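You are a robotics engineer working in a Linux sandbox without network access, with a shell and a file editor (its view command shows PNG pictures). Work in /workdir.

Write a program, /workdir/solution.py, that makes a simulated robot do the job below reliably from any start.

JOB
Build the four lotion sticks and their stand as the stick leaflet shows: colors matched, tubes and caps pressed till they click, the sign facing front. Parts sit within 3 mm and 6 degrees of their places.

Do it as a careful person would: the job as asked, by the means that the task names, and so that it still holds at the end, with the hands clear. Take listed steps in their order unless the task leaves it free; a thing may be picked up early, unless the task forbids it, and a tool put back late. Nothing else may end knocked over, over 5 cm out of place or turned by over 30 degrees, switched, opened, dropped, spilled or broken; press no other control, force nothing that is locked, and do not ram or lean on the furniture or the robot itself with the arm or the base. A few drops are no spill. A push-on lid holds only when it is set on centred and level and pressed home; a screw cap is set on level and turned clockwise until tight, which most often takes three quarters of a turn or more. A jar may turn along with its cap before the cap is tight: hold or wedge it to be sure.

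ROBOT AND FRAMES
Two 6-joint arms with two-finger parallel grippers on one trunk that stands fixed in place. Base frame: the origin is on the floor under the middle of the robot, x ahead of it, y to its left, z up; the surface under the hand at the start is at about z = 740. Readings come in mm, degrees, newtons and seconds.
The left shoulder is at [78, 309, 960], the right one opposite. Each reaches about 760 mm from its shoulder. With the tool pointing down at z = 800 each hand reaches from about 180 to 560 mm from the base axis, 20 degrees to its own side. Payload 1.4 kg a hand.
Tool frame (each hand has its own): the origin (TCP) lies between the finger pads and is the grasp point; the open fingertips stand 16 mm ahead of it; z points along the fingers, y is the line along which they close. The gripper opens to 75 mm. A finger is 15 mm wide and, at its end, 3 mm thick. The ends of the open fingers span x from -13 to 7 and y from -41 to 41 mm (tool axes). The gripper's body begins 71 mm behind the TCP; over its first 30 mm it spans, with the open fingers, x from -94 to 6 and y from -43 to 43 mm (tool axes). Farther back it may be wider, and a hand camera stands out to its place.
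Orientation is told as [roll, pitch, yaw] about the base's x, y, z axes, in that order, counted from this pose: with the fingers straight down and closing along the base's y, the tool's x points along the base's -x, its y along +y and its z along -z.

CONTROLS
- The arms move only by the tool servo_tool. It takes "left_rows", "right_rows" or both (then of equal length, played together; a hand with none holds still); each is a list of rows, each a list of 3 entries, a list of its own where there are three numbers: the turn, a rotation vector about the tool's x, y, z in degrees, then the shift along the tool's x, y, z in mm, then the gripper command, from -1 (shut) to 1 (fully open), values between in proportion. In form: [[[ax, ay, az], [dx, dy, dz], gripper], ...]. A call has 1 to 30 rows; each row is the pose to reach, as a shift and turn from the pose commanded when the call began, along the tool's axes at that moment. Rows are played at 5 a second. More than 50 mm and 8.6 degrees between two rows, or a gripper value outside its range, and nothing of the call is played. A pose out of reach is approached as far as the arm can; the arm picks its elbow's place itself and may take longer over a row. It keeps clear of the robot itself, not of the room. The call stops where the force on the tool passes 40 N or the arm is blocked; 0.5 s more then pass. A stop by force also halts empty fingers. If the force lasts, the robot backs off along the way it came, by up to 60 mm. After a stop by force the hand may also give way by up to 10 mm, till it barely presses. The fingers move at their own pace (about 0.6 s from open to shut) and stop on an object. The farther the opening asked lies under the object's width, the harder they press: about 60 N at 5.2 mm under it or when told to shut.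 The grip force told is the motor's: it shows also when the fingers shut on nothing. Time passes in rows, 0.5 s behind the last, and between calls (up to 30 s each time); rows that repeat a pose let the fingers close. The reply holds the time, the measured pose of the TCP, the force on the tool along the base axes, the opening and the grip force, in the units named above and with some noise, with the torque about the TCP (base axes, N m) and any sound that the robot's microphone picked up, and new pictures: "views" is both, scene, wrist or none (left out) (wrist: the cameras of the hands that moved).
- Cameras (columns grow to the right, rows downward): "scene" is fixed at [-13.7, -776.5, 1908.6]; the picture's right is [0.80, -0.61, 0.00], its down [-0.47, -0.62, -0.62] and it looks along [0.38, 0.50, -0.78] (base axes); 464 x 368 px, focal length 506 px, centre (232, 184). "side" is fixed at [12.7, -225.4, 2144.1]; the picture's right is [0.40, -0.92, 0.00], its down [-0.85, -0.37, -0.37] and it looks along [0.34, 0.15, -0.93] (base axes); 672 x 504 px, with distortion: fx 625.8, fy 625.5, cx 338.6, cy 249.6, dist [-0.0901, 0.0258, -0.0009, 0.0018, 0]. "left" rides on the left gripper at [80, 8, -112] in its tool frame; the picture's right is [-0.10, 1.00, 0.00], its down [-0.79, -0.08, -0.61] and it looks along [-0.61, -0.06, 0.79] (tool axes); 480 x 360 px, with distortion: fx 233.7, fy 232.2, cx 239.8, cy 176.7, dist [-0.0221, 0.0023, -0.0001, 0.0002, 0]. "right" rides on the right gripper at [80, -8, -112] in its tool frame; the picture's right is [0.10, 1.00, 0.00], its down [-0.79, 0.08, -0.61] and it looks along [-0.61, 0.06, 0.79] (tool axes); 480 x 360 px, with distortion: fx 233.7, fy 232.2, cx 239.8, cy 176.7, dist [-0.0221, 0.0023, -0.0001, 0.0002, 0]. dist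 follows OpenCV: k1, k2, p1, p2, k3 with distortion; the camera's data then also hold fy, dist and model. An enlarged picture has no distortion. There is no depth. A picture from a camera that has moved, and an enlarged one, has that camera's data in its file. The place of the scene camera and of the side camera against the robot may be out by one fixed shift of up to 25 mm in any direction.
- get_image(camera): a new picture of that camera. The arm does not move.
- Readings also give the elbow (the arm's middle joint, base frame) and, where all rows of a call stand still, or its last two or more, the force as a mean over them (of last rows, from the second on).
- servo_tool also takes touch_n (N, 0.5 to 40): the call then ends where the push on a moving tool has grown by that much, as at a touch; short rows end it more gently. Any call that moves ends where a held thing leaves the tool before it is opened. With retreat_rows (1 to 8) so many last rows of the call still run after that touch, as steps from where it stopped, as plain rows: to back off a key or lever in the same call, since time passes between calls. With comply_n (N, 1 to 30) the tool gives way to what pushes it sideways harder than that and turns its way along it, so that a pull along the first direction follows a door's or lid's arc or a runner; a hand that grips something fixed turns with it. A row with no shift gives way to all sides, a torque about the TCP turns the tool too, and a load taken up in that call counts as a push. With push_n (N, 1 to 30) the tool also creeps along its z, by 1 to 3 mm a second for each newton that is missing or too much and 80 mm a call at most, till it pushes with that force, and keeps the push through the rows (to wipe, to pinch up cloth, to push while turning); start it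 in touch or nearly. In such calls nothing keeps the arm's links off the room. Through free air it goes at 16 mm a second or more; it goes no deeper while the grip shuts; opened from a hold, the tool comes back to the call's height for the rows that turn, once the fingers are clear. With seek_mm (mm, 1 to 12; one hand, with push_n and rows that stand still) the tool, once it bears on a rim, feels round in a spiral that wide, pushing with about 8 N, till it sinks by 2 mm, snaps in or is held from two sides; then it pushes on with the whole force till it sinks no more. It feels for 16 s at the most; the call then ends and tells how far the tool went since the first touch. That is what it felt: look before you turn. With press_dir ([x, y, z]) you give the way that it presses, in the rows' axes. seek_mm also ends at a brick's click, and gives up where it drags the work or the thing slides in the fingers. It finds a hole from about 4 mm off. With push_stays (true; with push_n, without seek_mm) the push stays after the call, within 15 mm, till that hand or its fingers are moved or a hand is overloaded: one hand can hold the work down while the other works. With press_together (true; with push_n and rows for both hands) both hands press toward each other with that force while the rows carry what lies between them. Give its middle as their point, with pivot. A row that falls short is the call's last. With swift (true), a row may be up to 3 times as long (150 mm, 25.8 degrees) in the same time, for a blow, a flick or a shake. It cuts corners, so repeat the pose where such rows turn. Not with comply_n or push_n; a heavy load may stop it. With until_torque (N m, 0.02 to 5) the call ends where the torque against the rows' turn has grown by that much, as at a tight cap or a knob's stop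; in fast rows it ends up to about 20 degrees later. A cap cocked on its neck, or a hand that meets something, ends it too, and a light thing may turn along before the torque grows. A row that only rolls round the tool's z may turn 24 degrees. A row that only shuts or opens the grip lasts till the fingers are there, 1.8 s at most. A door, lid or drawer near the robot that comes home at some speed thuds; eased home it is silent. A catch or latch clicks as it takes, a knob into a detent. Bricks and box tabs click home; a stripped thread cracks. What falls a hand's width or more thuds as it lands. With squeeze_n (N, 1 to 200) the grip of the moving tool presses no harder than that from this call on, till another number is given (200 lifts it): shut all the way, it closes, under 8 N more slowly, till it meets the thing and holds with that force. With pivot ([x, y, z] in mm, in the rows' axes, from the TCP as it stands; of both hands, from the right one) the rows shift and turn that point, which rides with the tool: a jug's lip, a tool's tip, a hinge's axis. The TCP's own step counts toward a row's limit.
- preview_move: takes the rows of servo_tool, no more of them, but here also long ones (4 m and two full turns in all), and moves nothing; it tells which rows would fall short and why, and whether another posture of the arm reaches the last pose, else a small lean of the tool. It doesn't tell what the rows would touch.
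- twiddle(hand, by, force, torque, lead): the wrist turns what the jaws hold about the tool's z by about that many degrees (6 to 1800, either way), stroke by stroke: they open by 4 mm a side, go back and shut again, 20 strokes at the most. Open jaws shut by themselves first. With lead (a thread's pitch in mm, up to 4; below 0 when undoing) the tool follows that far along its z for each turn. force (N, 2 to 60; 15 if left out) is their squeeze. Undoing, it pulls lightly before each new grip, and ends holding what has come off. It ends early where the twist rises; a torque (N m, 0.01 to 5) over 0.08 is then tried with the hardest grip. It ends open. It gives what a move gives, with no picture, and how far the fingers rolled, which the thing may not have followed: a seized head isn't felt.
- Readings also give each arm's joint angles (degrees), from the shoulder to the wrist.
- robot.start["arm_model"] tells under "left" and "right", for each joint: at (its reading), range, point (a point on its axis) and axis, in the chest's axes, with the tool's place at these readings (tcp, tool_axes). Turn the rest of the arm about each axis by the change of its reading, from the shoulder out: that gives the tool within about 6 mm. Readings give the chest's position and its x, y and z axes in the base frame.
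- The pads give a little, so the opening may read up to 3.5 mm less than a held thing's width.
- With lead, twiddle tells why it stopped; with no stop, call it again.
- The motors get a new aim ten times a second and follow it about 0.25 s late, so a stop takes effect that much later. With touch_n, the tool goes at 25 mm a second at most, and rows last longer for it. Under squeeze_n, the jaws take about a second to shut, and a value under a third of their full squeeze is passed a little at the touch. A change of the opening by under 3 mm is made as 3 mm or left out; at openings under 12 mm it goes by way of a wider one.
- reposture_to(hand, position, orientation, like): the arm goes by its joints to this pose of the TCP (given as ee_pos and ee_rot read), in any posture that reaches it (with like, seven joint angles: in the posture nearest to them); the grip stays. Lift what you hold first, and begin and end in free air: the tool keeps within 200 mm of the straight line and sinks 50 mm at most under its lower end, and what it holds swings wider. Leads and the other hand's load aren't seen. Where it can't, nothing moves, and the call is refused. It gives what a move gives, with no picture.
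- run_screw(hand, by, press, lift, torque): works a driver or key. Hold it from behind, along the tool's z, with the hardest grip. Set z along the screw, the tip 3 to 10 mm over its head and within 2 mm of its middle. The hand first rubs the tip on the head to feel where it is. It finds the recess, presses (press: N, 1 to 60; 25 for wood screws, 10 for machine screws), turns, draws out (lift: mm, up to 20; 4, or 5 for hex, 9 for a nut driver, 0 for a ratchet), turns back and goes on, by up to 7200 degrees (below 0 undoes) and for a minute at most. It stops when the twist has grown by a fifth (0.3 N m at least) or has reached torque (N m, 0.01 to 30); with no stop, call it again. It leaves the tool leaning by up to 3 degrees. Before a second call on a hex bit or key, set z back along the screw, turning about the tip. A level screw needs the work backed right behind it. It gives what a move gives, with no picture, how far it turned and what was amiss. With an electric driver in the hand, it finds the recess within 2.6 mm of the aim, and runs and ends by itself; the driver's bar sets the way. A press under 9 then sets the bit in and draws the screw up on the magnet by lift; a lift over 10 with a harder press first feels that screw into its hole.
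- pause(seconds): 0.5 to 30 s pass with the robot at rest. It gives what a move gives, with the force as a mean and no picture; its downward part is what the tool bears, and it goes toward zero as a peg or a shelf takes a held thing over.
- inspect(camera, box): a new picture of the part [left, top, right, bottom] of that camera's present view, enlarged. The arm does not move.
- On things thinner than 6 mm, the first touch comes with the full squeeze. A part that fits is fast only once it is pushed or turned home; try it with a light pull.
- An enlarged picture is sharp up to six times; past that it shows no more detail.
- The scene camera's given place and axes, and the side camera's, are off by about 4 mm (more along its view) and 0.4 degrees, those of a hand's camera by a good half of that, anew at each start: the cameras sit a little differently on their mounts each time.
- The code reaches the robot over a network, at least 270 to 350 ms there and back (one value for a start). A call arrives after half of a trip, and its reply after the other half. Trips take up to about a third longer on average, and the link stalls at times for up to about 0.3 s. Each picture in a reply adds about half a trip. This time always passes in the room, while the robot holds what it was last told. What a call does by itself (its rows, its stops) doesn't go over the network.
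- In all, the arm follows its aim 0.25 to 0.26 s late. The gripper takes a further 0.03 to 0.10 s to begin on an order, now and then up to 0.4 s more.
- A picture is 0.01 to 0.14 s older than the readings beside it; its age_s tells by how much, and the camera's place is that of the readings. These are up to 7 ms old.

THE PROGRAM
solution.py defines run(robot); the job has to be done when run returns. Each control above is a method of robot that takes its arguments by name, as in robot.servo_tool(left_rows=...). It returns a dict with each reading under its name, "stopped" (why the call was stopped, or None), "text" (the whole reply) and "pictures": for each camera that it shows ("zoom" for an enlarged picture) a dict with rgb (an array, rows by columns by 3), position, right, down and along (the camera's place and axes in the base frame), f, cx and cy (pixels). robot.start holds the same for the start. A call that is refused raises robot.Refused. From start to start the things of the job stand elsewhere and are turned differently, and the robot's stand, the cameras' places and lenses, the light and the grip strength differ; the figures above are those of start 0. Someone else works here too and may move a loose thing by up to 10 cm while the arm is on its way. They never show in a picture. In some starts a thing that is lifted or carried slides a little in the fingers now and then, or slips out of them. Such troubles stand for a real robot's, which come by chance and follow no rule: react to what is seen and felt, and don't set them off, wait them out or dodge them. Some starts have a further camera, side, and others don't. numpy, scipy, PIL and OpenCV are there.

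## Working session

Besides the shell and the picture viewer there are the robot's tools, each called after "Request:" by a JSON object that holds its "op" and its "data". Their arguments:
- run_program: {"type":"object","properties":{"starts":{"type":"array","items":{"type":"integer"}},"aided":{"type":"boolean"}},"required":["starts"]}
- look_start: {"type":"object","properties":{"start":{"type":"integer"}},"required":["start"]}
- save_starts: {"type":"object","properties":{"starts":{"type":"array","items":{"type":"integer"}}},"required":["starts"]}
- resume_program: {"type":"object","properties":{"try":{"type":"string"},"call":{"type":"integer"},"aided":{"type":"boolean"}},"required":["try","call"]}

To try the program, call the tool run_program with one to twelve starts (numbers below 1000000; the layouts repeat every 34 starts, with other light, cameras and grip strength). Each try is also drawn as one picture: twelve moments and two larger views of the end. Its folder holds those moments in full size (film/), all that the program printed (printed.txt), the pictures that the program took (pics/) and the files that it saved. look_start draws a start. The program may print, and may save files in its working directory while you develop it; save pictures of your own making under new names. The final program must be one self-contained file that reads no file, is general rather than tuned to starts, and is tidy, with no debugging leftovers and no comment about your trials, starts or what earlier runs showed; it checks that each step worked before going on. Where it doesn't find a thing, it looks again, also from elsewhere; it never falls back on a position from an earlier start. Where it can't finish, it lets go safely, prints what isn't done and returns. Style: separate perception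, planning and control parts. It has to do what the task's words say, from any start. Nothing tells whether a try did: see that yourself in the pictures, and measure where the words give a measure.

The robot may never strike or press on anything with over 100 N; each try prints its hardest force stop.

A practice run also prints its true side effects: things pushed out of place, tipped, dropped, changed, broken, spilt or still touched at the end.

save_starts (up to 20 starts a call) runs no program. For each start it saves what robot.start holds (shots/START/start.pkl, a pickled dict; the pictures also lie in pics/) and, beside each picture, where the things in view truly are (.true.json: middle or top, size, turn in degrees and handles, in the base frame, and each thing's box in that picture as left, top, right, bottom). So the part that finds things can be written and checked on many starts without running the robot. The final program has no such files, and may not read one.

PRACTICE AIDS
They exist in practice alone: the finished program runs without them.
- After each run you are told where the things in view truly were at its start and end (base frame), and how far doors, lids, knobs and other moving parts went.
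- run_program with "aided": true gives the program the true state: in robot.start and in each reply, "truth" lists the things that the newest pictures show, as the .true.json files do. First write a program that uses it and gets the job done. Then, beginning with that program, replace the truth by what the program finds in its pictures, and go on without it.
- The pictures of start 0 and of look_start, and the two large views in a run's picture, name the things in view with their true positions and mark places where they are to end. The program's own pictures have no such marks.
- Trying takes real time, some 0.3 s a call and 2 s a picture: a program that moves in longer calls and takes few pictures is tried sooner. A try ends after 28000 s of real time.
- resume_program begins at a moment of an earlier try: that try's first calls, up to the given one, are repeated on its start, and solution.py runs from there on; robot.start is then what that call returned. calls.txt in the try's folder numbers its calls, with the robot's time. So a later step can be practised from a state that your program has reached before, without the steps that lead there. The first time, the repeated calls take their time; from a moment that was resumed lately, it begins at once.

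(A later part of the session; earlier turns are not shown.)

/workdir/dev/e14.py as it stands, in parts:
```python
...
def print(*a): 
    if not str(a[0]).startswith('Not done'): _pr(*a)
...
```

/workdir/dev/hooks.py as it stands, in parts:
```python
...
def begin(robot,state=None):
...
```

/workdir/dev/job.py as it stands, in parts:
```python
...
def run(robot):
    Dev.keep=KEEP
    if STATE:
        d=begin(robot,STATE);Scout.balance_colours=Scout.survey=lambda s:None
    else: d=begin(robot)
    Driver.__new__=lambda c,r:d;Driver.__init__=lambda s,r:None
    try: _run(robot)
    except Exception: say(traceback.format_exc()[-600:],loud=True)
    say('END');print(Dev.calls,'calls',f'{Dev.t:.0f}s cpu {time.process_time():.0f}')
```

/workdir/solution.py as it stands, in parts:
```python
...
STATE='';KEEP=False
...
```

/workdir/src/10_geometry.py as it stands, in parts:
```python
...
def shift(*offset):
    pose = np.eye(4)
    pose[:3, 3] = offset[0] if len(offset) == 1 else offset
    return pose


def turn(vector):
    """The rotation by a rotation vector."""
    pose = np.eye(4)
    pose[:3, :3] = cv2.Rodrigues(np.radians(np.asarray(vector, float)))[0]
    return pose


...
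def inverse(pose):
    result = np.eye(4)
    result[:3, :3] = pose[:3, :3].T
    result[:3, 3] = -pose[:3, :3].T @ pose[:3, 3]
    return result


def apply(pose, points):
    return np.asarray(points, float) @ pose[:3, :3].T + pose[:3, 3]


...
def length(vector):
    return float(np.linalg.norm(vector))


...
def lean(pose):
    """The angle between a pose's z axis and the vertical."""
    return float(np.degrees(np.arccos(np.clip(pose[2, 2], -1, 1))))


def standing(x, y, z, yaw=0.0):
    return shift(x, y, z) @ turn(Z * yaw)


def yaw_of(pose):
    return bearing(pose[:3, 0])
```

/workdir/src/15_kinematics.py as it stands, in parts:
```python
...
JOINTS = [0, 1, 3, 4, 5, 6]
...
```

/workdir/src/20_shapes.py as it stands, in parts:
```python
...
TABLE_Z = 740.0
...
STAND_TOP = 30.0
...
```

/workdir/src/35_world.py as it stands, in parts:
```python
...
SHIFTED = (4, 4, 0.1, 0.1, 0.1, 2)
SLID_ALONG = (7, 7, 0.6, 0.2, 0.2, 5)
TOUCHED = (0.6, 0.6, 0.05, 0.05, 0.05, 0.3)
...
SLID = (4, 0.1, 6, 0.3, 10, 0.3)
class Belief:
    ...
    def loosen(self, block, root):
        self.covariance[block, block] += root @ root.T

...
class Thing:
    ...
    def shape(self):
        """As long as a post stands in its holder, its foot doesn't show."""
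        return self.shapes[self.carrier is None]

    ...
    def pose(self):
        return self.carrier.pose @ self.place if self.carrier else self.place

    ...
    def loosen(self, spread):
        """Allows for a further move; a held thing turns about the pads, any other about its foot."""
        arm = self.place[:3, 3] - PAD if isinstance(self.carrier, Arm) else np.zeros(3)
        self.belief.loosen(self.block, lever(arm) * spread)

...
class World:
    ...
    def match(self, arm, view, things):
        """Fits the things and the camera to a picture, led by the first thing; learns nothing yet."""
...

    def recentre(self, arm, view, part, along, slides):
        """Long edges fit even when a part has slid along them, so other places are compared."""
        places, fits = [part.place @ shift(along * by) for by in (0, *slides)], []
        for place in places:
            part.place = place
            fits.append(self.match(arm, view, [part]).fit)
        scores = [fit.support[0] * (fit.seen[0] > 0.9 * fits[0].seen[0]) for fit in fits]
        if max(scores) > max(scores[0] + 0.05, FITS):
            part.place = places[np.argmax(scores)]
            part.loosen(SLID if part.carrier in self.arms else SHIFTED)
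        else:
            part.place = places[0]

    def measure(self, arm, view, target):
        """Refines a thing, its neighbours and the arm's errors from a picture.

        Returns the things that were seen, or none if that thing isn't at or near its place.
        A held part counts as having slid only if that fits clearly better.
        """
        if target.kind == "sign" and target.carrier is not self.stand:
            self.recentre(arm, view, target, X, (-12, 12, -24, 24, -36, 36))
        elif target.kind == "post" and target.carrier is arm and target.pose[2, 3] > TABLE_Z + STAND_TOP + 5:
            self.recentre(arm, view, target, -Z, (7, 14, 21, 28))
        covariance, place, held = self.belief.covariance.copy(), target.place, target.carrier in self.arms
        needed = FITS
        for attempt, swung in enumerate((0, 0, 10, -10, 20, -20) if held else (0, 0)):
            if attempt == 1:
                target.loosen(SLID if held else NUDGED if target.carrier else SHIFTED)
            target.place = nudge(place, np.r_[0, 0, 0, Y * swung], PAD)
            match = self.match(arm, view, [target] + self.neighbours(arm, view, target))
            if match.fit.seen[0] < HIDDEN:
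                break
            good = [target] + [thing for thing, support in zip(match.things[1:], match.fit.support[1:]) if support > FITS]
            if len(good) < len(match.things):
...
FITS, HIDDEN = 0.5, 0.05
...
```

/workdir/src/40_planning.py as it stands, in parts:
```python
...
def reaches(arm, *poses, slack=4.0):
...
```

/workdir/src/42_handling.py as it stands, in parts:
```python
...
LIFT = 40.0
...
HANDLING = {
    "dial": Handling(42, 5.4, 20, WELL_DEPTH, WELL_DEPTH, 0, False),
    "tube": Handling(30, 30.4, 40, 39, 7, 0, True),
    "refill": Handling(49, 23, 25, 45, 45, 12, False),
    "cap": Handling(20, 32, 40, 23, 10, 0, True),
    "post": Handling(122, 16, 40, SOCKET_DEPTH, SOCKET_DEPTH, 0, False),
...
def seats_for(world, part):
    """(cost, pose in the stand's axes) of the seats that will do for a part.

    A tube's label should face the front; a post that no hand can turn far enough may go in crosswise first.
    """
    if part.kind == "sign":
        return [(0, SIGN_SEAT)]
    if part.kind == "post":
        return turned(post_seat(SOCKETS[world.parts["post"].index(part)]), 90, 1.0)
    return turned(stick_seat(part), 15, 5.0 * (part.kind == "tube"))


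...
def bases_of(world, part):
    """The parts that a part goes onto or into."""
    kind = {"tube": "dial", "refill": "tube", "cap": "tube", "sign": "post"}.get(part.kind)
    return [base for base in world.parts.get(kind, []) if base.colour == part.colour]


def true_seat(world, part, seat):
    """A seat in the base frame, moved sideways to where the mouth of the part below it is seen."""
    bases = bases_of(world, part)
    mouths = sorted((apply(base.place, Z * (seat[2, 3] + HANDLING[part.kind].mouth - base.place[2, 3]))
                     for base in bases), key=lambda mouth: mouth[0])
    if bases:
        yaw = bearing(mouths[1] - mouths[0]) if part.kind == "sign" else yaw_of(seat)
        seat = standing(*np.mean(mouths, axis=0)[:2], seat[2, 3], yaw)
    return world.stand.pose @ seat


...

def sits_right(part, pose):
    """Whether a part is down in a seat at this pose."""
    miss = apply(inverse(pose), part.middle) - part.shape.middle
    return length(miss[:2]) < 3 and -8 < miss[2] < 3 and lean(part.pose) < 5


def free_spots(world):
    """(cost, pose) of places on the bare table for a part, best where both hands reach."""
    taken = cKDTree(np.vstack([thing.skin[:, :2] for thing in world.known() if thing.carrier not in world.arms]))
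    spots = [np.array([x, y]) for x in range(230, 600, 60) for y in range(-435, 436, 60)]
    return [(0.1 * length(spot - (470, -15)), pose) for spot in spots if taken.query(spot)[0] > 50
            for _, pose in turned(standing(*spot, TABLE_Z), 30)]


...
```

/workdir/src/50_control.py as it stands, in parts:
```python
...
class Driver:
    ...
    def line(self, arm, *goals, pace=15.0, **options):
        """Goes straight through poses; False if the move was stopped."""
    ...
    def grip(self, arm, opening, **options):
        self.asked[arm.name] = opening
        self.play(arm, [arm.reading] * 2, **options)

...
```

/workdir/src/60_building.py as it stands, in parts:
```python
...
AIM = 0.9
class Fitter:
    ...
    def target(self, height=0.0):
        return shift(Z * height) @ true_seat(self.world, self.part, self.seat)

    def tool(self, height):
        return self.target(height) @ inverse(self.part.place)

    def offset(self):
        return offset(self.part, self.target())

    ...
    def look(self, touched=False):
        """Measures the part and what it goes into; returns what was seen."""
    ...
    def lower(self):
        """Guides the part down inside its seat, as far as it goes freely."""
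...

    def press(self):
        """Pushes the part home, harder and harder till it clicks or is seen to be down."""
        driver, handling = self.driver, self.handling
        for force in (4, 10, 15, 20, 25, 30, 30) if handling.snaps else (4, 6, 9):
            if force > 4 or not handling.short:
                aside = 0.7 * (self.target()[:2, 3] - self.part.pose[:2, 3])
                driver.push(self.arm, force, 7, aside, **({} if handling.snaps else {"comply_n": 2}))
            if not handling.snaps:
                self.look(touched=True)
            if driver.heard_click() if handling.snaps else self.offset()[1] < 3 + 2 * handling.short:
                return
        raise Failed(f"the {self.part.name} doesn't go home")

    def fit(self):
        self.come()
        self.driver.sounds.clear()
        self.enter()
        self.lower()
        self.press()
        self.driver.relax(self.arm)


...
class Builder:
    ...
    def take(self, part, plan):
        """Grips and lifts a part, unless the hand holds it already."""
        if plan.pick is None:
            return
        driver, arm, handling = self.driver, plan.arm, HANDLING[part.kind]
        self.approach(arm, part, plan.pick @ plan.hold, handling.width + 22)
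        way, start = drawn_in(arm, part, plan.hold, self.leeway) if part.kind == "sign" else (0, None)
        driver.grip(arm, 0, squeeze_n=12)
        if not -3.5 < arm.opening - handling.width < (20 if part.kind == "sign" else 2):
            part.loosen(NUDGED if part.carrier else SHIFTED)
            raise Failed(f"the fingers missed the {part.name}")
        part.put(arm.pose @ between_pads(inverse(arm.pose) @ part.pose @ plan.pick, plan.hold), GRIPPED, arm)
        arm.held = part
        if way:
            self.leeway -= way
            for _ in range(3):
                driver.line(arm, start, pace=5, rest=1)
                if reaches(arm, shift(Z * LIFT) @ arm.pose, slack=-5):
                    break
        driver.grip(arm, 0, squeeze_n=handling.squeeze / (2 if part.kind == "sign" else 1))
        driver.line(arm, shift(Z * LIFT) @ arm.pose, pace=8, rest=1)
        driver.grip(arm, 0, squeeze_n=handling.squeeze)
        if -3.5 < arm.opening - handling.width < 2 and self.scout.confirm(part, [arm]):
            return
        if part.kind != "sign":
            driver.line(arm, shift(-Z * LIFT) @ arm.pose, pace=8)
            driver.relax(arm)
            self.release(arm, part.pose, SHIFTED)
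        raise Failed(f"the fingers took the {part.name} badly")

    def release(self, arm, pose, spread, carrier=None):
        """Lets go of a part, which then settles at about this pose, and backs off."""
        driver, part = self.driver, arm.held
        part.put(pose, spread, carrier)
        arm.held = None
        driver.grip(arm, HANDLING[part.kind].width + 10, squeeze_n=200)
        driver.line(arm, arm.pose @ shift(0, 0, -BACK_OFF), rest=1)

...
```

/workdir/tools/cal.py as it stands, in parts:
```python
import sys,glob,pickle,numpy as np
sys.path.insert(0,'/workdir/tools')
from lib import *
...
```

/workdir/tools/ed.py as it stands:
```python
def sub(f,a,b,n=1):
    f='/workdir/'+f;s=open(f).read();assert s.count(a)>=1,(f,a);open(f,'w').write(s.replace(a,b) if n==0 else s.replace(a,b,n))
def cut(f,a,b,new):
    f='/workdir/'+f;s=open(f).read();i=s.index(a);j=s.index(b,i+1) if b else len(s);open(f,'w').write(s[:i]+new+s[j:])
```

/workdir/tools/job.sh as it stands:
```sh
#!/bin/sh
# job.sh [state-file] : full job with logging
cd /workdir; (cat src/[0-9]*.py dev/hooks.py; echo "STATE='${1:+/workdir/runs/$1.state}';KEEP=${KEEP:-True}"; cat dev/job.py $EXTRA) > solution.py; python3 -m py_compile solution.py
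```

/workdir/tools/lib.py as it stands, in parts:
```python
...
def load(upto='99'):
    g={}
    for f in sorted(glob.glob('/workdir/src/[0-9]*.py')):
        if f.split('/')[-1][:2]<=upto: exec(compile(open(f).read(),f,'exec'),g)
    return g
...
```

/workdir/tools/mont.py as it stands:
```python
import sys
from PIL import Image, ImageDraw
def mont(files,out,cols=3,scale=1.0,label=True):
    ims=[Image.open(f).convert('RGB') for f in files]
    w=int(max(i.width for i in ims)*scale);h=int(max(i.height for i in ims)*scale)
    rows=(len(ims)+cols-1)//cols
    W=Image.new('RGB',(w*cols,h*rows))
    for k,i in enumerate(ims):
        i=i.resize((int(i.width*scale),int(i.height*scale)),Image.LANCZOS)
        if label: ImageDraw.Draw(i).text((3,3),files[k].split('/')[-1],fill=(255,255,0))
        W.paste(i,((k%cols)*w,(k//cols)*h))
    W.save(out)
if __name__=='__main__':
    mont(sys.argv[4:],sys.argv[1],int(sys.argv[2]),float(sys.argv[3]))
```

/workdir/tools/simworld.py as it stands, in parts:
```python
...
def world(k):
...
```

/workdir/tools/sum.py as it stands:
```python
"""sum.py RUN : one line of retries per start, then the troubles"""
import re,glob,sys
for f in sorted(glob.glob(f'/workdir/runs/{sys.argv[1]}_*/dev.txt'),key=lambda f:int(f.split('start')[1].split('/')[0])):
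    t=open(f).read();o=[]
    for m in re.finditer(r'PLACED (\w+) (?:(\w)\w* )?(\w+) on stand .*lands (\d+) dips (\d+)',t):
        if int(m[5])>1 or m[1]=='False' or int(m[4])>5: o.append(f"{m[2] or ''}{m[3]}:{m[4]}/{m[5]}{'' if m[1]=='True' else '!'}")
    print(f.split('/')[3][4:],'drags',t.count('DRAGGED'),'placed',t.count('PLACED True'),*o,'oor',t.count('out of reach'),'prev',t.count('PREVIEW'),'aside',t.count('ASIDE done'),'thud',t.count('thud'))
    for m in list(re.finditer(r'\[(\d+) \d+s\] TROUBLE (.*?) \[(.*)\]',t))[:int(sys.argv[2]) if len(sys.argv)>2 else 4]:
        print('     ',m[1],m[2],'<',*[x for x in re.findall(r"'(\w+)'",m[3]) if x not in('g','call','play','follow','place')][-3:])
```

```bash
cd /workdir && python3 tools/sum.py 050 6; grep -n "=====.*post\|PLACED.*post\|TROUBLE" runs/050_start76/dev.txt | cut -c1-170
```

```text
start74 drags 1 placed 19 pcap:9/3 spost:2/1! oor 0 prev 0 aside 0 thud 0
      847 the right hand can't reach < assemble take line
start75 drags 1 placed 19 spost:4/1! oor 0 prev 0 aside 0 thud 0
start76 drags 1 placed 19 pcap:3/2 spost:4/2! spost:11/3 oor 0 prev 0 aside 0 thud 0
      779 the second post doesn't go home < assemble fit press
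      811 the second post doesn't go home < assemble fit press
start77 drags 1 placed 19 pcap:5/2 spost:5/1! oor 1 prev 0 aside 0 thud 0
      706 the fingers missed the second post < assemble take
      716 the fingers missed the second post < assemble take
start78 drags 1 placed 18 spost:3/1! oor 0 prev 0 aside 0 thud 0
      749 the sign is farther away than it seemed < assemble take approach
      813 the sign isn't in its seat < assemble
      891 the sign isn't in its seat < assemble
      955 the fingers missed the sign < set_aside take
      965 the fingers missed the sign < set_aside take
      975 the fingers missed the sign < set_aside take
start79 drags 1 placed 18 spost:2/1! oor 0 prev 0 aside 1 thud 0
      816 the sign isn't in its seat < assemble
      850 the left hand can't reach < aim land line
      935 the sign isn't in its seat < assemble
      967 the fingers missed the sign < set_aside take
      977 the fingers missed the sign < set_aside take
      988 the fingers missed the sign < set_aside take
997:[615 928s] ===== first post left tilt 30 headings 1 0
1086:[661 992s] PLACED True first post on stand [-100.1   35.    10.2] lean 0.1 yaw -0.2 lands 2 dips 1 cpu 142
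1088:[661 992s] ===== second post left tilt 30 headings 4 -89
1218:[723 1078s] PLACED False second post on stand [100.3  35.1  10.5] lean 0.1 yaw -89.2 lands 4 dips 2 cpu 159
1220:[723 1078s] ===== second post right tilt 8 headings 92 1
1347:[779 1162s] TROUBLE the second post doesn't go home ['place', 'g', 'assemble', 'fit', 'press']
1357:[782 1169s] ===== second post right tilt 10 headings 3 4
1437:[811 1212s] TROUBLE the second post doesn't go home ['place', 'g', 'assemble', 'fit', 'press']
1447:[814 1218s] ===== second post right tilt 9 headings 4 3
1554:[852 1272s] PLACED True second post on stand [100.4  35.    9.8] lean 0.1 yaw -179.1 lands 11 dips 3 cpu 201
```

```bash
cd /workdir && sed -n 1220,1347p runs/050_start76/dev.txt | cut -c1-175 | grep -v "(1) seen" | head -70; sed -n 1220,1347p runs/050_start76/dev.txt | grep "(1) seen" | cut -c1-60 | head -40 | awk '{printf "%s %s %s | ", $1,$3,$4}'
```

```text
[723 1078s] ===== second post right tilt 8 headings 92 1
[725 1085s]   L n=14 [-34.2 442.9  84.4] err [ 3.1  1.  -0.4] at [ 293.3  350.4 1000.5] F [4.  0.2 1.7] w 26.3 0.1 
[727 1088s]   R n=8 [ 71.  111.5  33.3] err [-0.  3.  1.] at [ 331.  -125.7  926.2] F [-3.1 -3.  -0.5] w 37.7 0.0 
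[728 1088s]   fit607 sPos:0.80 Sta:0.96 bCap:0.78 bTub:0.57 (8) seen 0.86 [0.9 0.7 1.  0.2 0.1 0. ] [-0.1  0.  -0.7  0.1 -0.1  0.1]
[728 1088s]   fit608 sPos:0.80 Sta:0.96 bCap:0.78 bTub:0.57 (6) seen 0.86 [0.9 0.7 1.1 0.2 0.1 0. ] [-0.1  0.  -0.7  0.2 -0.1  0.1]
[729 1091s]   R n=3 [ -2.4  -2.5 -25.2] err [ 0.5 -1.3  0.2] at [ 330.  -128.4  902.3] F [0.7 1.3 1.8] w 37.7 0.1 
[730 1091s]   fit609 sPos:0.79 Sta:0.96 bCap:0.77 bTub:0.56 (8) seen 0.86 [-0.2 -0.  -0.1  0.   0.   0. ] [ 0.1  0.3 -0.3  0.  -0.1  0.1]
[730 1091s]   fit610 sPos:0.79 Sta:0.96 bCap:0.77 bTub:0.56 (6) seen 0.86 [-0.2 -0.  -0.1  0.   0.   0. ] [ 0.1  0.3 -0.3  0.  -0.1  0.1]
[731 1093s]   R n=2 [ -0.4   3.7 -15.8] err [ 0.1 -1.   0.5] at [ 329.5 -125.7  886.8] F [-3.6 -2.8  0.5] w 37.7 0.1 
[732 1094s]   R n=1 [-0.2  1.8 -6.3] err [-0.8  0.1  0.1] at [ 328.5 -123.8  880.5] F [1.7 1.2 1. ] w 37.7 0.1 
[733 1097s]   R n=2 [0. 0. 0.] squeeze_n=12 err [ 0.3 -0.1 -1. ] at [ 328.8 -123.9  879.5] F [-0.7 -1.  -0.7] w 15.5 10.3 
[734 1098s]   R n=2 [0. 0. 0.] squeeze_n=40.0 err [0.  0.3 0.1] at [ 328.8 -123.6  879.6] F [ 0.7 -0.1  0.7] w 15.2 32.1 
[735 1100s]   R n=6 [ 0.2  0.2 39.8] err [ 0.3  0.4 -1.4] at [ 329.1 -123.3  918. ] F [ 0.4  0.6 -1.1] w 15.2 31.6 
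[736 1101s]   R n=2 [0. 0. 0.] squeeze_n=40 err [0.  0.1 0.1] at [ 329.1 -123.2  918.1] F [ 0.8 -0.4 -1.2] w 15.2 31.6 
[737 1101s]   fit616 sPos:0.59 Sta:0.95 bCap:0.75 bTub:0.54 (8) seen 0.71 [ 0.2 -0.   0.3 -0.1 -0.1 -0.1] [ 0.6  0.4 -1.  -0.3 -0.  -0.2]
[737 1101s]   fit617 sPos:0.59 Sta:0.94 bCap:0.75 bTub:0.54 (6) seen 0.71 [ 0.2 -0.   0.4 -0.1 -0.1 -0.1] [ 0.6  0.3 -0.9 -0.3 -0.  -0.2]
[737 1101s] held [ 14.    0.1 126.9] [ 0.1 -0.1 -0. ] 15.2
[739 1108s]   R n=19 [-5.3  1.6 -0.1] err [-0.7 -0.2  1.9] at [ 323.9 -121.3  919.3] F [0.  0.4 0. ] w 15.2 32.1 
[740 1108s]   fit618 Sta:0.94 gDia:0.20 oDia:0.25 oTub:0.69 (8) seen 0.33 [-0.7  1.3  0.4  0.  -0.   0.2] [ 0.2 -0.6  0.1  0.   0.  -0. ]
[740 1108s]   fit619 Sta:0.94 oTub:0.69 gTub:0.65 oCap:0.75 (6) seen 0.32 [-0.7  1.3  0.3  0.  -0.1  0.2] [ 0.2 -0.5  0.1  0.   0.  -0. ]
[741 1108s]   fit625 sPos:0.60 Sta:0.95 bCap:0.82 bTub:0.00 (6) seen 0.65 [-0.  -0.1  0.  -0.   0.  -0. ] [-0.1 -0.1 -0.9 -0.   0.5  0. ]
[741 1108s]   fit626 sPos:0.61 Sta:0.95 bCap:0.82 oCap:0.82 (4) seen 0.65 [-0.  -0.1  0.1 -0.   0.   0. ] [-0.1 -0.  -0.9 -0.   0.5  0. ]
[741 1108s] carry second post 11 [-2.2  2.  23.8] [0.1 0.5 0.4] grasp [ 16.4   0.2 141.6] F [0.  0.4 0. ]
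[743 1115s]   L n=18 [ 107.4 -306.5  -86.6] err [-1.5  2.1  0.9] at [402.9  44.5 914.7] F [-4.8  1.6 -0.3] w 74.7 0.0 
[744 1115s]   fit627 Sta:0.89 gDia:0.45 oDia:0.50 oTub:0.77 (8) seen 0.35 [ 0.7 -0.6  0.1  0.3  0.   0. ] [-0.1  0.2  0.1 -0.  -0.   0. ]
[744 1115s]   fit628 Sta:0.89 oDia:0.50 oTub:0.77 gTub:0.58 (6) seen 0.35 [ 0.8 -0.6  0.1  0.2  0.  -0. ] [-0.1  0.2  0.1 -0.  -0.   0. ]
[745 1115s]   fit629 sPos:0.64 Sta:0.91 bCap:0.91 bTub:0.69 (8) seen 0.69 [-0.   0.5  0.1  0.   0.   0.1] [-1.2 -1.3  1.2 -0.1 -0.5 -0.6]
[746 1115s]   fit635 sPos:0.63 Sta:0.95 bCap:0.82 bTub:0.00 (6) seen 0.68 [ 0.1 -0.1  0.  -0.  -0.   0. ] [ 0.3 -0.1 -0.2  0.   0.1  0.1]
[746 1115s]   fit636 sPos:0.63 Sta:0.95 bCap:0.82 oCap:0.79 (5) seen 0.68 [ 0.1 -0.1  0.  -0.  -0.   0. ] [ 0.3 -0.1 -0.2  0.   0.1  0.1]
[746 1115s] add_eye second post 22 [-3.3  1.3 25. ] [ 0.   0.2 -0.2] grasp [ 16.8   0.  140.2] F [-4.8  1.6 -0.3]
[747 1121s]   R n=8 [ 2.8 -1.3 -3.4] err [ 0.4 -0.   0.6] at [ 326.2 -121.3  916.8] F [-0.5 -0.7  0.9] w 15.2 31.2 
[748 1121s]   fit637 sPos:0.61 Sta:0.90 bCap:0.92 bTub:0.68 (8) seen 0.69 [-0.   0.3  0.2  0.  -0.  -0. ] [-0.4 -1.1 -0.3 -0.  -0.2 -0.5]
[748 1121s]   fit638 sPos:0.61 Sta:0.90 bCap:0.92 bTub:0.68 (7) seen 0.69 [-0.   0.3  0.2  0.  -0.  -0. ] [-0.4 -1.1 -0.3 -0.  -0.2 -0.5]
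[749 1121s]   fit644 sPos:0.59 Sta:0.94 bCap:0.83 bTub:0.00 (6) seen 0.72 [ 0.2  0.  -0.  -0.  -0.   0. ] [ 0.2 -0.1 -0.1 -0.   0.1  0.1]
[749 1121s]   fit645 sPos:0.60 Sta:0.94 bCap:0.83 oCap:0.77 (4) seen 0.72 [ 0.2 -0.   0.  -0.  -0.   0. ] [ 0.2 -0.  -0.1 -0.   0.1  0.1]
[749 1121s] aim second post 22 [ 1.1 -0.2 22.2] [ 0.  -0.3 -0.9] grasp [ 16.7  -0.1 140.2] F [-0.5 -0.7  0.9]
[750 1125s]   R n=8 [-0.3  0.2 -0.7] err [0.1 0.2 0.4] at [ 326.  -121.1  916.4] F [-0.5 -0.2  0.9] w 15.2 31.6 
[751 1125s]   fit646 sPos:0.58 Sta:0.90 bCap:0.91 bTub:0.65 (8) seen 0.69 [-0.1  0.   0.1  0.  -0.  -0. ] [ 0.2 -1.3 -0.1 -0.  -0.1 -0.4]
[751 1125s]   fit647 sPos:0.58 Sta:0.91 bCap:0.91 bTub:0.65 (6) seen 0.69 [-0.1  0.   0.1  0.  -0.  -0. ] [ 0.2 -1.3 -0.1 -0.  -0.1 -0.4]
[752 1125s]   fit653 sPos:0.58 Sta:0.90 bCap:0.83 bTub:0.00 (6) seen 0.74 [ 0.3 -0.  -0.1 -0.  -0.1 -0.1] [ 0.1 -0.2 -0.1  0.   0.1 -0. ]
[752 1125s]   fit654 sPos:0.58 Sta:0.90 bCap:0.83 oCap:0.77 (5) seen 0.74 [ 0.3 -0.  -0.1 -0.  -0.1 -0.1] [ 0.1 -0.2 -0.1  0.   0.1 -0. ]
[752 1125s] aim second post 22 [ 0.7 -1.2 22. ] [-0.3 -0.  -0.4] grasp [ 16.8  -0.1 140.1] F [-0.5 -0.2  0.9]
[753 1130s]   R n=8 [-0.4  0.3 -0.3] err [ 0.3 -0.8 -1.1] at [ 326.5 -122.2  915.1] F [0.9 1.2 0.2] w 15.2 31.8 
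[754 1130s]   fit655 sPos:0.58 Sta:0.91 bCap:0.92 bTub:0.68 (8) seen 0.69 [-0.  0.  0. -0. -0.  0.] [-0.9 -0.9  0.1 -0.  -0.1 -0.3]
[754 1130s]   fit656 sPos:0.58 Sta:0.90 bCap:0.92 bTub:0.68 (7) seen 0.69 [ 0.   0.   0.1  0.  -0.   0. ] [-0.9 -0.8 -0.  -0.  -0.1 -0.3]
[755 1130s]   fit657 sPos:0.61 Sta:0.90 bCap:0.82 bTub:0.00 (6) seen 0.73 [ 0.2  0.4  0.1 -0.   0.   0.1] [ 0.5  0.4 -0.2  0.   0.   0.1]
[755 1130s]   fit658 sPos:0.61 Sta:0.90 bCap:0.82 oCap:0.80 (4) seen 0.73 [0.2 0.3 0.1 0.  0.  0.1] [ 0.5  0.4 -0.1  0.   0.   0.1]
[755 1130s] aim second post 22 [ 0.6 -0.9 20.9] [-0.1 -0.2 -0.2] grasp [ 16.7  -0.1 140. ] F [0.9 1.2 0.2]
[756 1134s]   R n=8 [-0.1  0.4  0.4] err [-0.1  0.6  0.7] at [ 326.  -120.8  916.4] F [0.8 0.7 1.5] w 15.2 31.7 
[757 1134s]   fit659 sPos:0.60 Sta:0.89 bCap:0.91 bTub:0.70 (8) seen 0.69 [-0.1 -0.  -0.  -0.   0.   0. ] [-1.  -0.9 -0.  -0.   0.1 -0.3]
[758 1134s]   fit665 sPos:0.62 Sta:0.95 bCap:0.81 bTub:0.00 (6) seen 0.71 [-0.1 -0.1 -0.2 -0.   0.   0.1] [-0.3 -0.3 -0.5 -0.1  0.2  0. ]
[758 1134s]   fit666 sPos:0.62 Sta:0.95 bCap:0.81 oCap:0.77 (4) seen 0.71 [-0.1 -0.1 -0.1 -0.   0.   0.1] [-0.3 -0.3 -0.5 -0.1  0.2  0. ]
[758 1134s] aim second post 22 [-1.1  0.3 21.8] [ 0.1  0.3 -0.3] grasp [ 17.2  -0.2 140. ] F [0.8 0.7 1.5]
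[759 1138s]   R n=8 [ 0.3 -0.1 -0.2] err [-1.4  0.2 -0.3] at [ 324.6 -121.   915.7] F [1.3 1.3 0.8] w 15.2 31.4 
[760 1138s]   fit667 sPos:0.60 Sta:0.91 bCap:0.92 bTub:0.67 (8) seen 0.69 [-0.1  0.   0.1 -0.  -0.   0. ] [ 0.8 -0.9 -0.1  0.  -0.2 -0.2]
[761 1138s]   fit668 sPos:0.62 Sta:0.93 bCap:0.81 bTub:0.00 (6) seen 0.71 [ 0.2  0.  -0.2 -0.  -0.1 -0. ] [-0.1 -0.2 -0.2 -0.   0.2 -0. ]
[761 1138s]   fit669 sPos:0.62 Sta:0.93 bCap:0.81 oCap:0.78 (5) seen 0.71 [ 0.2  0.  -0.2 -0.  -0.1 -0. ] [-0.1 -0.2 -0.2 -0.   0.2 -0. ]
[761 1138s] aim second post 22 [-1.  -0.6 21.2] [-0.2  0.1 -0.5] grasp [ 17.   -0.3 140.1] F [1.3 1.3 0.8]
[762 1142s]   R n=8 [0.5 0.1 0.2] err [ 0.7 -0.7  0.4] at [ 326.3 -122.   916.3] F [0.1 0.6 1.8] w 15.2 32.2 
[763 1142s]   fit670 sPos:0.59 Sta:0.90 bCap:0.92 bTub:0.68 (8) seen 0.69 [-0.   0.  -0.   0.1 -0.   0. ] [-1.3 -0.8  0.2 -0.   0.  -0.2]
[763 1142s]   fit671 sPos:0.59 Sta:0.90 bCap:0.92 bTub:0.68 (7) seen 0.69 [ 0.   0.   0.   0.1 -0.   0. ] [-1.2 -0.8  0.2 -0.   0.  -0.2]
[764 1142s]   fit677 sPos:0.58 Sta:0.92 bCap:0.83 bTub:0.00 (6) seen 0.73 [0.1 0.5 0.2 0.1 0.  0. ] [ 0.6  0.8 -0.1  0.1 -0.1  0. ]
[764 1142s]   fit678 sPos:0.58 Sta:0.92 bCap:0.83 oCap:0.79 (5) seen 0.73 [0.1 0.5 0.2 0.1 0.  0. ] [ 0.6  0.8 -0.1  0.1 -0.1  0. ]
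[764 1142s] aim second post 22 [-0.4 -0.8 22.2] [-0.2  0.1 -0.3] grasp [ 17.1  -0.3 139.9] F [0.1 0.6 1.8]
[765 1146s]   R n=5 [-0.  -0.  -6.7] err [ 0.   0.  -0.2] at [ 326.  -121.4  909.6] F [0.4 0.4 1.3] w 15.2 31.6 
[766 1146s]   fit679 sPos:0.71 Sta:0.92 bCap:0.92 bTub:0.70 (8) seen 0.52 [-0.1  0.1  0.1  0.  -0.   0. ] [-0.3 -0.9  0.  -0.  -0.1 -0.2]
[766 1146s]   fit680 sPos:0.71 Sta:0.92 bCap:0.92 bTub:0.70 (7) seen 0.52 [-0.1  0.1  0.1  0.  -0.   0. ] [-0.3 -0.9  0.  -0.  -0.1 -0.2]
[767 1146s]   fit681 sPos:0.61 Sta:0.93 bCap:0.81 bTub:0.00 (7) seen 0.65 [ 0.1  0.2 -0.1  0.   0.   0.1] [ 0.4  0.4 -0.4  0.1  0.   0. ]
[767 1146s]   fit682 sPos:0.61 Sta:0.93 bCap:0.81 oCap:0.74 (5) seen 0.65 [ 0.1  0.2 -0.1  0.   0.   0.1] [ 0.4  0.4 -0.4  0.1  0.   0. ]
[767 1146s] dip second post 22 [-0.1 -0.6 15.3] [-0.2  0.  -0.4] grasp [ 16.9  -0.3 139.9] F [0.4 0.4 1.3]
[737 fit611 sPos:0.59 | [737 fit612 sPos:0.56 | [737 fit613 sPos:0.60 | [737 fit614 sPos:0.52 | [737 fit615 sPos:0.45 | [741 fit620 sPos:0.55 | [741 fit621 sPos:0.52 | [741 fit622 sPos:0.61 | [741 fit623 sPos:0.52 | [741 fit624 sPos:0.53 | [746 fit630 sPos:0.63 | [746 fit631 sPos:0.52 | [746 fit632 sPos:0.53 | [746 fit633 sPos:0.52 | [746 fit634 sPos:0.51 | [749 fit639 sPos:0.60 | [749 fit640 sPos:0.52 | [749 fit641 sPos:0.54 | [749 fit642 sPos:0.54 | [749 fit643 sPos:0.52 | [752 fit648 sPos:0.60 | [752 fit649 sPos:0.53 | [752 fit650 sPos:0.53 | [752 fit651 sPos:0.53 | [752 fit652 sPos:0.50 | [758 fit660 sPos:0.62 | [758 fit661 sPos:0.52 | [758 fit662 sPos:0.52 | [758 fit663 sPos:0.51 | [758 fit664 sPos:0.50 | [764 fit672 sPos:0.62 | [764 fit673 sPos:0.55 | [764 fit674 sPos:0.52 | [764 fit675 sPos:0.55 | [764 fit676 sPos:0.51 | 
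```

```bash
cd /workdir && sed -n 1300,1554p runs/050_start76/dev.txt | cut -c1-150 | grep -v "  fit" | grep -v "n=8" | sed -n '3,200p' | cut -c1-135| head -60; cd runs/050_start76/fit; python3 ../../../tools/mont.py /tmp/m.png 3 1 0611.jpg 0613.jpg 0629.jpg 0620.jpg 0622.jpg 0679.jpg
```

```text
[764 1142s] aim second post 22 [-0.4 -0.8 22.2] [-0.2  0.1 -0.3] grasp [ 17.1  -0.3 139.9] F [0.1 0.6 1.8]
[765 1146s]   R n=5 [-0.  -0.  -6.7] err [ 0.   0.  -0.2] at [ 326.  -121.4  909.6] F [0.4 0.4 1.3] w 15.2 31.6 
[767 1146s] dip second post 22 [-0.1 -0.6 15.3] [-0.2  0.  -0.4] grasp [ 16.9  -0.3 139.9] F [0.4 0.4 1.3]
[768 1150s]   R n=5 [  0.    0.  -13.2] err [ 0.4 -0.4  2.6] at [ 326.6 -121.7  898.9] F [1.5 1.3 9.7] w 15.2 31.5 
[770 1150s] lower second post 22 [1.3 0.5 5. ] [ 0.2 -0.4 -0.3] grasp [ 16.9  -0.3 139.8] F [1.5 1.3 9.7]
[771 1154s]   R n=7 [-0.9 -0.4  0. ] push_n=4 comply_n=2 err [0.8 0.6 0.3] at [ 326.6 -121.1  899.5] F [-0.2 -0.2  6.2] w 15.2 31.5 
[773 1154s] press second post 22 [1.3 0.6 5.4] [ 0.3 -0.5 -0.4] grasp [ 16.9  -0.4 139.6] F [-0.2 -0.2  6.2]
[774 1158s]   R n=7 [-0.9 -0.4  0. ] push_n=6 comply_n=2 err [0.4 0.5 0. ] at [ 326.1 -121.2  899.5] F [2.9 1.6 7.6] w 15.2 31.3 
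[776 1158s] press second post 22 [1.3 0.6 5.6] [ 0.4 -0.6 -0.6] grasp [ 16.8  -0.4 139.5] F [2.9 1.6 7.6]
[777 1162s]   R n=7 [-0.9 -0.4  0. ] push_n=9 comply_n=2 err [ 0.6  0.3 -0.3] at [ 325.8 -121.4  899.1] F [1.5 1.  8.9] w 15.2 32.2 
[779 1162s] press second post 22 [1.4 0.7 5.1] [ 0.5 -0.8 -0.7] grasp [ 16.9  -0.4 139.7] F [1.5 1.  8.9]
[779 1162s] TROUBLE the second post doesn't go home ['place', 'g', 'assemble', 'fit', 'press']
[780 1167s]   L n=9 [-15.7  12.1  69.9] err [-0.6  0.  -3.1] at [387.3  55.8 981.2] F [ 0.5 -1.2 -1.5] w 74.7 0.1 
[782 1169s] SAVED recover782 after call 782
[782 1169s] ===== second post right tilt 10 headings 3 4
[782 1169s] held [ 18.1  -0.6 142. ] [0. 0. 0.] 15.5
[784 1175s]   L n=18 [-92.7 293.3  18.3] err [-0.6 -0.7 -0.9] at [288.9 349.3 999.3] F [0.7 0.5 0.9] w 74.7 0.0 
[786 1177s]   R n=2 [ -3.    0.3 -30.3] err [-1.  -0.8  0.8] at [ 322.4 -122.4  934.1] F [4.2 1.8 0.6] w 15.5 31.9 
[788 1177s] carry second post 11 [-0.1 -1.1 37.1] [ 0.1  0.  -0.1] grasp [ 16.6  -0.5 142.5] F [4.2 1.8 0.6]
[790 1184s]   L n=14 [  19.2 -321.8  -51. ] err [ 1.3  2.  -0.1] at [314.5  28.2 948. ] F [-0.9  1.   1.2] w 74.7 0.0 
[793 1184s] add_eye second post 22 [-1.2 -1.1 38.8] [ 0.3 -0.7  0.1] grasp [ 17.   -0.4 140.7] F [-0.9  1.   1.2]
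[796 1189s] aim second post 12 [ 0.1 -0.9 28.9] [-0.3 -0.7 -0.1] grasp [ 16.1  -0.7 138.3] F [ 0.5 -0.1  1.4]
[797 1196s]   R n=10 [ -0.1  -0.  -13.4] err [ 0.2  0.1 -0.9] at [ 324.3 -121.   907. ] F [-0.2  0.   0.3] w 15.5 31.8 
[799 1196s] dip second post 22 [ 0.4  0.1 12.6] [-0.2 -0.9 -0.1] grasp [ 16.4  -0.6 139. ] F [-0.2  0.   0.3]
[800 1199s]   R n=4 [  1.7  -0.6 -10.6] err [-0.3 -0.2  4.3] at [ 325.8 -121.4  899.7] F [-1.8 -0.4 12.9] w 15.5 31.6 
[802 1199s] lower second post 22 [0.4 0.8 5.4] [ 0.2 -0.1  0.1] grasp [ 16.8  -0.5 139.6] F [-1.8 -0.4 12.9]
[803 1204s]   R n=7 [-0.3 -0.5  0. ] push_n=4 comply_n=2 err [0.5 0.2 0.6] at [ 326.4 -121.4  900.1] F [-0.2 -0.2  5.1] w 15.5 31.8 
[805 1204s] press second post 22 [0.3 1.1 5.4] [0.4 0.  0.1] grasp [ 17.   -0.4 139.8] F [-0.2 -0.2  5.1]
[806 1208s]   R n=7 [-0.2 -0.7  0. ] push_n=6 comply_n=2 err [ 0.2  0.4 -0.2] at [ 326.4 -121.6  899.4] F [-0.8 -0.8  6.6] w 15.5 31.8 
[808 1208s] press second post 22 [0.3 1.  5.5] [ 0.5 -0.   0.1] grasp [ 17.   -0.3 139.5] F [-0.8 -0.8  6.6]
[809 1212s]   R n=7 [-0.2 -0.7  0. ] push_n=9 comply_n=2 err [ 0.2  0.5 -0.4] at [ 326.4 -121.7  899. ] F [ 3.2  2.  11.7] w 15.5 32.0 
[811 1212s] press second post 22 [0.3 1.3 5.1] [ 0.6 -0.   0.1] grasp [ 17.1  -0.2 139.6] F [ 3.2  2.  11.7]
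[811 1212s] TROUBLE the second post doesn't go home ['place', 'g', 'assemble', 'fit', 'press']
[812 1216s]   L n=6 [ 0.1 -0.1 42.3] err [ 0.7 -0.2 -1. ] at [315.1  27.8 989. ] F [ 0.8 -1.  -1.6] w 74.7 0.1 
[814 1218s] SAVED recover814 after call 814
[814 1218s] ===== second post right tilt 9 headings 4 3
[814 1218s] held [ 17.3  -0.2 141.1] [0. 0. 0.] 15.5
[816 1223s]   L n=14 [-20.2 321.   10.5] err [ 2.8 -1.6  0.7] at [ 293.   348.4 1000.6] F [ 0.   0.1 -0.9] w 74.7 0.0 
[818 1225s]   R n=2 [ -2.6   0.  -31. ] err [-1.1 -1.2  0.5] at [ 323.3 -122.8  933. ] F [3.5 1.5 0.1] w 15.5 31.9 
[820 1225s] carry second post 11 [-0.1 -1.7 37.5] [-0.  -0.6  0.1] grasp [ 15.6   0.  141. ] F [3.5 1.5 0.1]
[822 1231s]   L n=14 [  15.3 -321.2  -52.4] err [-1.3  3.   0.1] at [312.   28.8 948.2] F [-1.1  0.4  0.3] w 74.7 0.0 
[825 1231s] add_eye second post 22 [-1.1 -1.4 38.6] [ 0.  -0.5  0.2] grasp [ 16.8   0.  140. ] F [-1.1  0.4  0.3]
[828 1237s] aim second post 22 [ 0.1 -1.7 28.4] [-0.4 -0.5 -0.8] grasp [ 16.2  -0.2 138.6] F [-0.4 -0.1  1.5]
[831 1241s] aim second post 12 [ 1.7  0.5 20. ] [-0.  -0.2 -0. ] grasp [ 16.4  -0.2 138.1] F [0.4 1.5 1. ]
[834 1248s] aim second post 22 [-0.3  1.6 19.1] [ 0.4  0.3 -0.1] grasp [ 16.9  -0.2 138.9] F [-0.8  0.4  0.5]
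[837 1252s] aim second post 22 [-0.7 -0.  19.4] [0.  0.2 0. ] grasp [ 17.   -0.2 139.2] F [1.3 1.6 0.1]
[838 1255s]   R n=3 [-0.  -0.  -3.9] err [-0.1  0.2  0.6] at [ 325.9 -121.   909.8] F [-0.7 -0.3  0.5] w 15.5 31.9 
[840 1255s] dip second post 22 [-0.3  0.3 15.7] [0.1 0.1 0.1] grasp [ 17.1  -0.2 139.5] F [-0.7 -0.3  0.5]
[841 1259s]   R n=5 [ -0.   -0.  -13.7] err [-0.2 -0.5 -0. ] at [ 326.  -121.6  895.9] F [0.6 0.  1.7] w 15.5 31.4 
[843 1259s] lower second post 22 [-0.3 -0.5  1.7] [0.1 0.2 0. ] grasp [ 17.2  -0.  139.6] F [0.6 0.  1.7]
[844 1263s]   R n=7 [0.2 0.3 0. ] push_n=4 comply_n=2 err [-0.1 -0.2 -9.4] at [ 326.2 -121.6  886.4] F [-2.4 -0.4  0. ] w 15.5 31.7 
[846 1263s] press second post 12 [-0.7 -0.6 -7.8] [-0.   0.3  0. ] grasp [ 17.4  -0.  139.7] F [-2.4 -0.4  0. ]
[847 1269s]   R n=5 [0. 0. 0.] push_n=1 comply_n=1 err [ 0.2  0.2 -1.8] at [ 326.5 -121.4  884.6] F [-1.1 -0.5  0.4] w 15.5 31.8 
[848 1271s]   R n=2 [0. 0. 0.] squeeze_n=200 err [-0.1  0.1 -0.7] at [ 326.4 -121.3  883.9] F [-2.6 -1.1 -0.3] w 26.3 0.0 
[849 1272s]   R n=4 [-5.6  0.2 44.4] err [ 1.4  0.5 -1.8] at [ 322.1 -120.9  926.6] F [-0.1 -0.7 -1.9] w 26.3 0.0 
[852 1272s] slot second post True -179
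[852 1272s] PLACED True second post on stand [100.4  35.    9.8] lean 0.1 yaw -179.1 lands 11 dips 3 cpu 201
```

View /tmp/m.png

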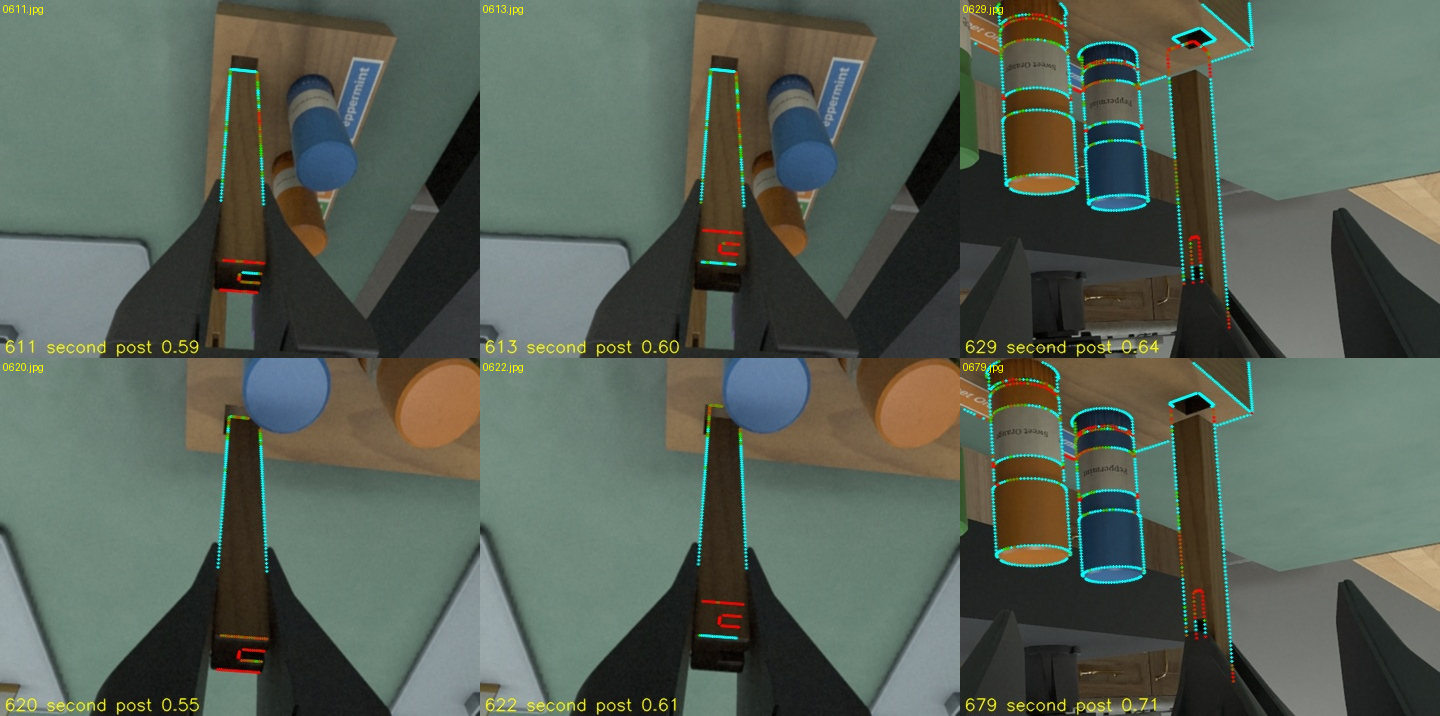

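```bash
cd /workdir && cat > /tmp/e.py <<'EOF'
import sys; sys.path.insert(0,'/workdir/tools')
from ed import *
cut('src/35_world.py','    def recentre(','    def measure(','''    def compare(self, arm, view, part, moves, margin):
        """Long edges fit even when a part is moved or turned along them, so such places are compared."""
        places, fits = [part.place] + [part.place @ move for move in moves], []
        for place in places:
            part.place = place
            fits.append(self.match(arm, view, [part]).fit)
        scores = [fit.support[0] * (fit.seen[0] > 0.9 * fits[0].seen[0]) for fit in fits]
        if max(scores) > max(scores[0] + margin, FITS):
            part.place = places[np.argmax(scores)]
            part.loosen(SLID if part.carrier in self.arms else SWIVELLED)
        else:
            part.place = places[0]

''')
cut('src/35_world.py','        if target.kind == "sign" and target.carrier is not self.stand:','        covariance, place, held','''        if target.kind == "sign" and target.carrier is not self.stand:
            self.compare(arm, view, target, [shift(X * by) for by in (-12, 12, -24, 24, -36, 36)], 0.05)
        elif target.kind == "post" and target.carrier is None:
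            self.compare(arm, view, target, [turn(Z * by) for by in (-15, 15, -30, 30)], 0.08)
        elif target.kind == "post" and target.carrier is arm and target.pose[2, 3] > TABLE_Z + STAND_TOP + 5:
            self.compare(arm, view, target, [shift(-Z * by) for by in (7, 14, 21, 28)], 0.14)
''')
sub('src/35_world.py','SLID_ALONG = ','SWIVELLED = (4, 4, 0.1, 0.1, 0.1, 5)\nSLID_ALONG = ')
cut('src/42_handling.py','def true_seat(','def offset(','''def true_seat(world, part, seat):
    """A seat in the base frame; a stick's part goes to where the mouth of the part below it is seen."""
    if part.colour:
        for base in bases_of(world, part):
            mouth = apply(base.place, Z * (seat[2, 3] + HANDLING[part.kind].mouth - base.place[2, 3]))
            seat = standing(*mouth[:2], seat[2, 3], yaw_of(seat))
    return world.stand.pose @ seat


''')
cut('src/42_handling.py','def sits_right(','def free_spots(','''def sits_right(part, pose):
    """Whether a part is down in a seat at this pose; the sign has the play of its posts."""
    miss = apply(inverse(pose), part.middle) - part.shape.middle
    return length(miss[:2]) < (7 if part.kind == "sign" else 3) and -8 < miss[2] < 4 and lean(part.pose) < 5


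''')
sub('src/60_building.py','''    def press(self):''','''    def centre(self):
        """Evens out a part just above its seat, where it may lean on what guides it."""
        for _ in range(5):
            if self.offset()[0] < AIM:
                break
            self.driver.line(self.arm, self.tool(2.5), pace=2, rest=1)
            self.look(touched=True)

    def press(self):''')
sub('src/60_building.py','''        self.lower()
        self.press()''','''        self.lower()
        if self.part.kind == "sign":
            self.centre()
        self.press()''')
cut('src/60_building.py','        if way:\n','        driver.line(arm, shift(Z * LIFT) @ arm.pose, pace=8, rest=1)\n','''        if part.kind == "sign":
            self.leeway -= way
            self.draw_in(arm, start)
        else:
            driver.grip(arm, 0, squeeze_n=handling.squeeze)
''')
sub('src/60_building.py','''    def release(self''','''    def draw_in(self, arm, tool):
        """Draws the sign to where it can be lifted; a full grip would wedge it in its racks."""
        for _ in range(3):
            self.driver.line(arm, tool, pace=5, rest=1)
            self.driver.grip(arm, 0, squeeze_n=HANDLING["sign"].squeeze / 2)
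            if reaches(arm, shift(Z * LIFT) @ arm.pose, slack=-5):
                break

    def release(self''')
EOF
python3 /tmp/e.py && cat > /tmp/e2.py <<'EOF'
import sys; sys.path.insert(0,'/workdir/tools')
from ed import *
sub('dev/job.py',"""    if STATE:
        d=begin(robot,STATE)""","""    if STATE:
        import glob
        q=np.array(robot.start['left_joint angles'])[JOINTS],np.array(robot.start['right_joint angles'])[JOINTS]
        def miss(f): s=pickle.load(open(f,'rb'))['things'];return sum(length(a['angles']-b) for a,b in zip(s[-2:],q))
        state=min(glob.glob(STATE),key=miss);print(state,miss(state))
        d=begin(robot,state)""")
EOF
python3 /tmp/e2.py; KEEP=False tools/job.sh '050_*/second_post'; for s in 74 75 76 77 78 79; do echo $s $(grep "SAVED second_post" runs/050_start$s/dev.txt | tail -1); done; grep -n "SAVED" runs/050_start77/dev.txt | tail -7;  grep -n "SAVED" runs/050_start76/dev.txt | tail -7
```

```text
74 [831 1183s] SAVED second_post after call 831
75 [766 1169s] SAVED second_post after call 766
76 [852 1272s] SAVED second_post after call 852
77 [815 1233s] SAVED second_post after call 815
78 [742 1076s] SAVED second_post after call 742
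79 [748 1149s] SAVED second_post after call 748
1009:[652 986s] SAVED blue_cap after call 652
1105:[696 1048s] SAVED first_post after call 696
1119:[708 1071s] SAVED recover708 after call 708
1131:[718 1085s] SAVED recover718 after call 718
1297:[769 1163s] SAVED second_post after call 769
1396:[815 1233s] SAVED second_post after call 815
1663:[874 1334s] SAVED sign after call 874
996:[615 928s] SAVED blue_cap after call 615
1087:[661 992s] SAVED first_post after call 661
1219:[723 1078s] SAVED second_post after call 723
1356:[782 1169s] SAVED recover782 after call 782
1446:[814 1218s] SAVED recover814 after call 814
1555:[852 1272s] SAVED second_post after call 852
1805:[905 1368s] SAVED sign after call 905
```

```bash
cd /workdir && KEEP=False tools/job.sh
```

```text
(no output)
```

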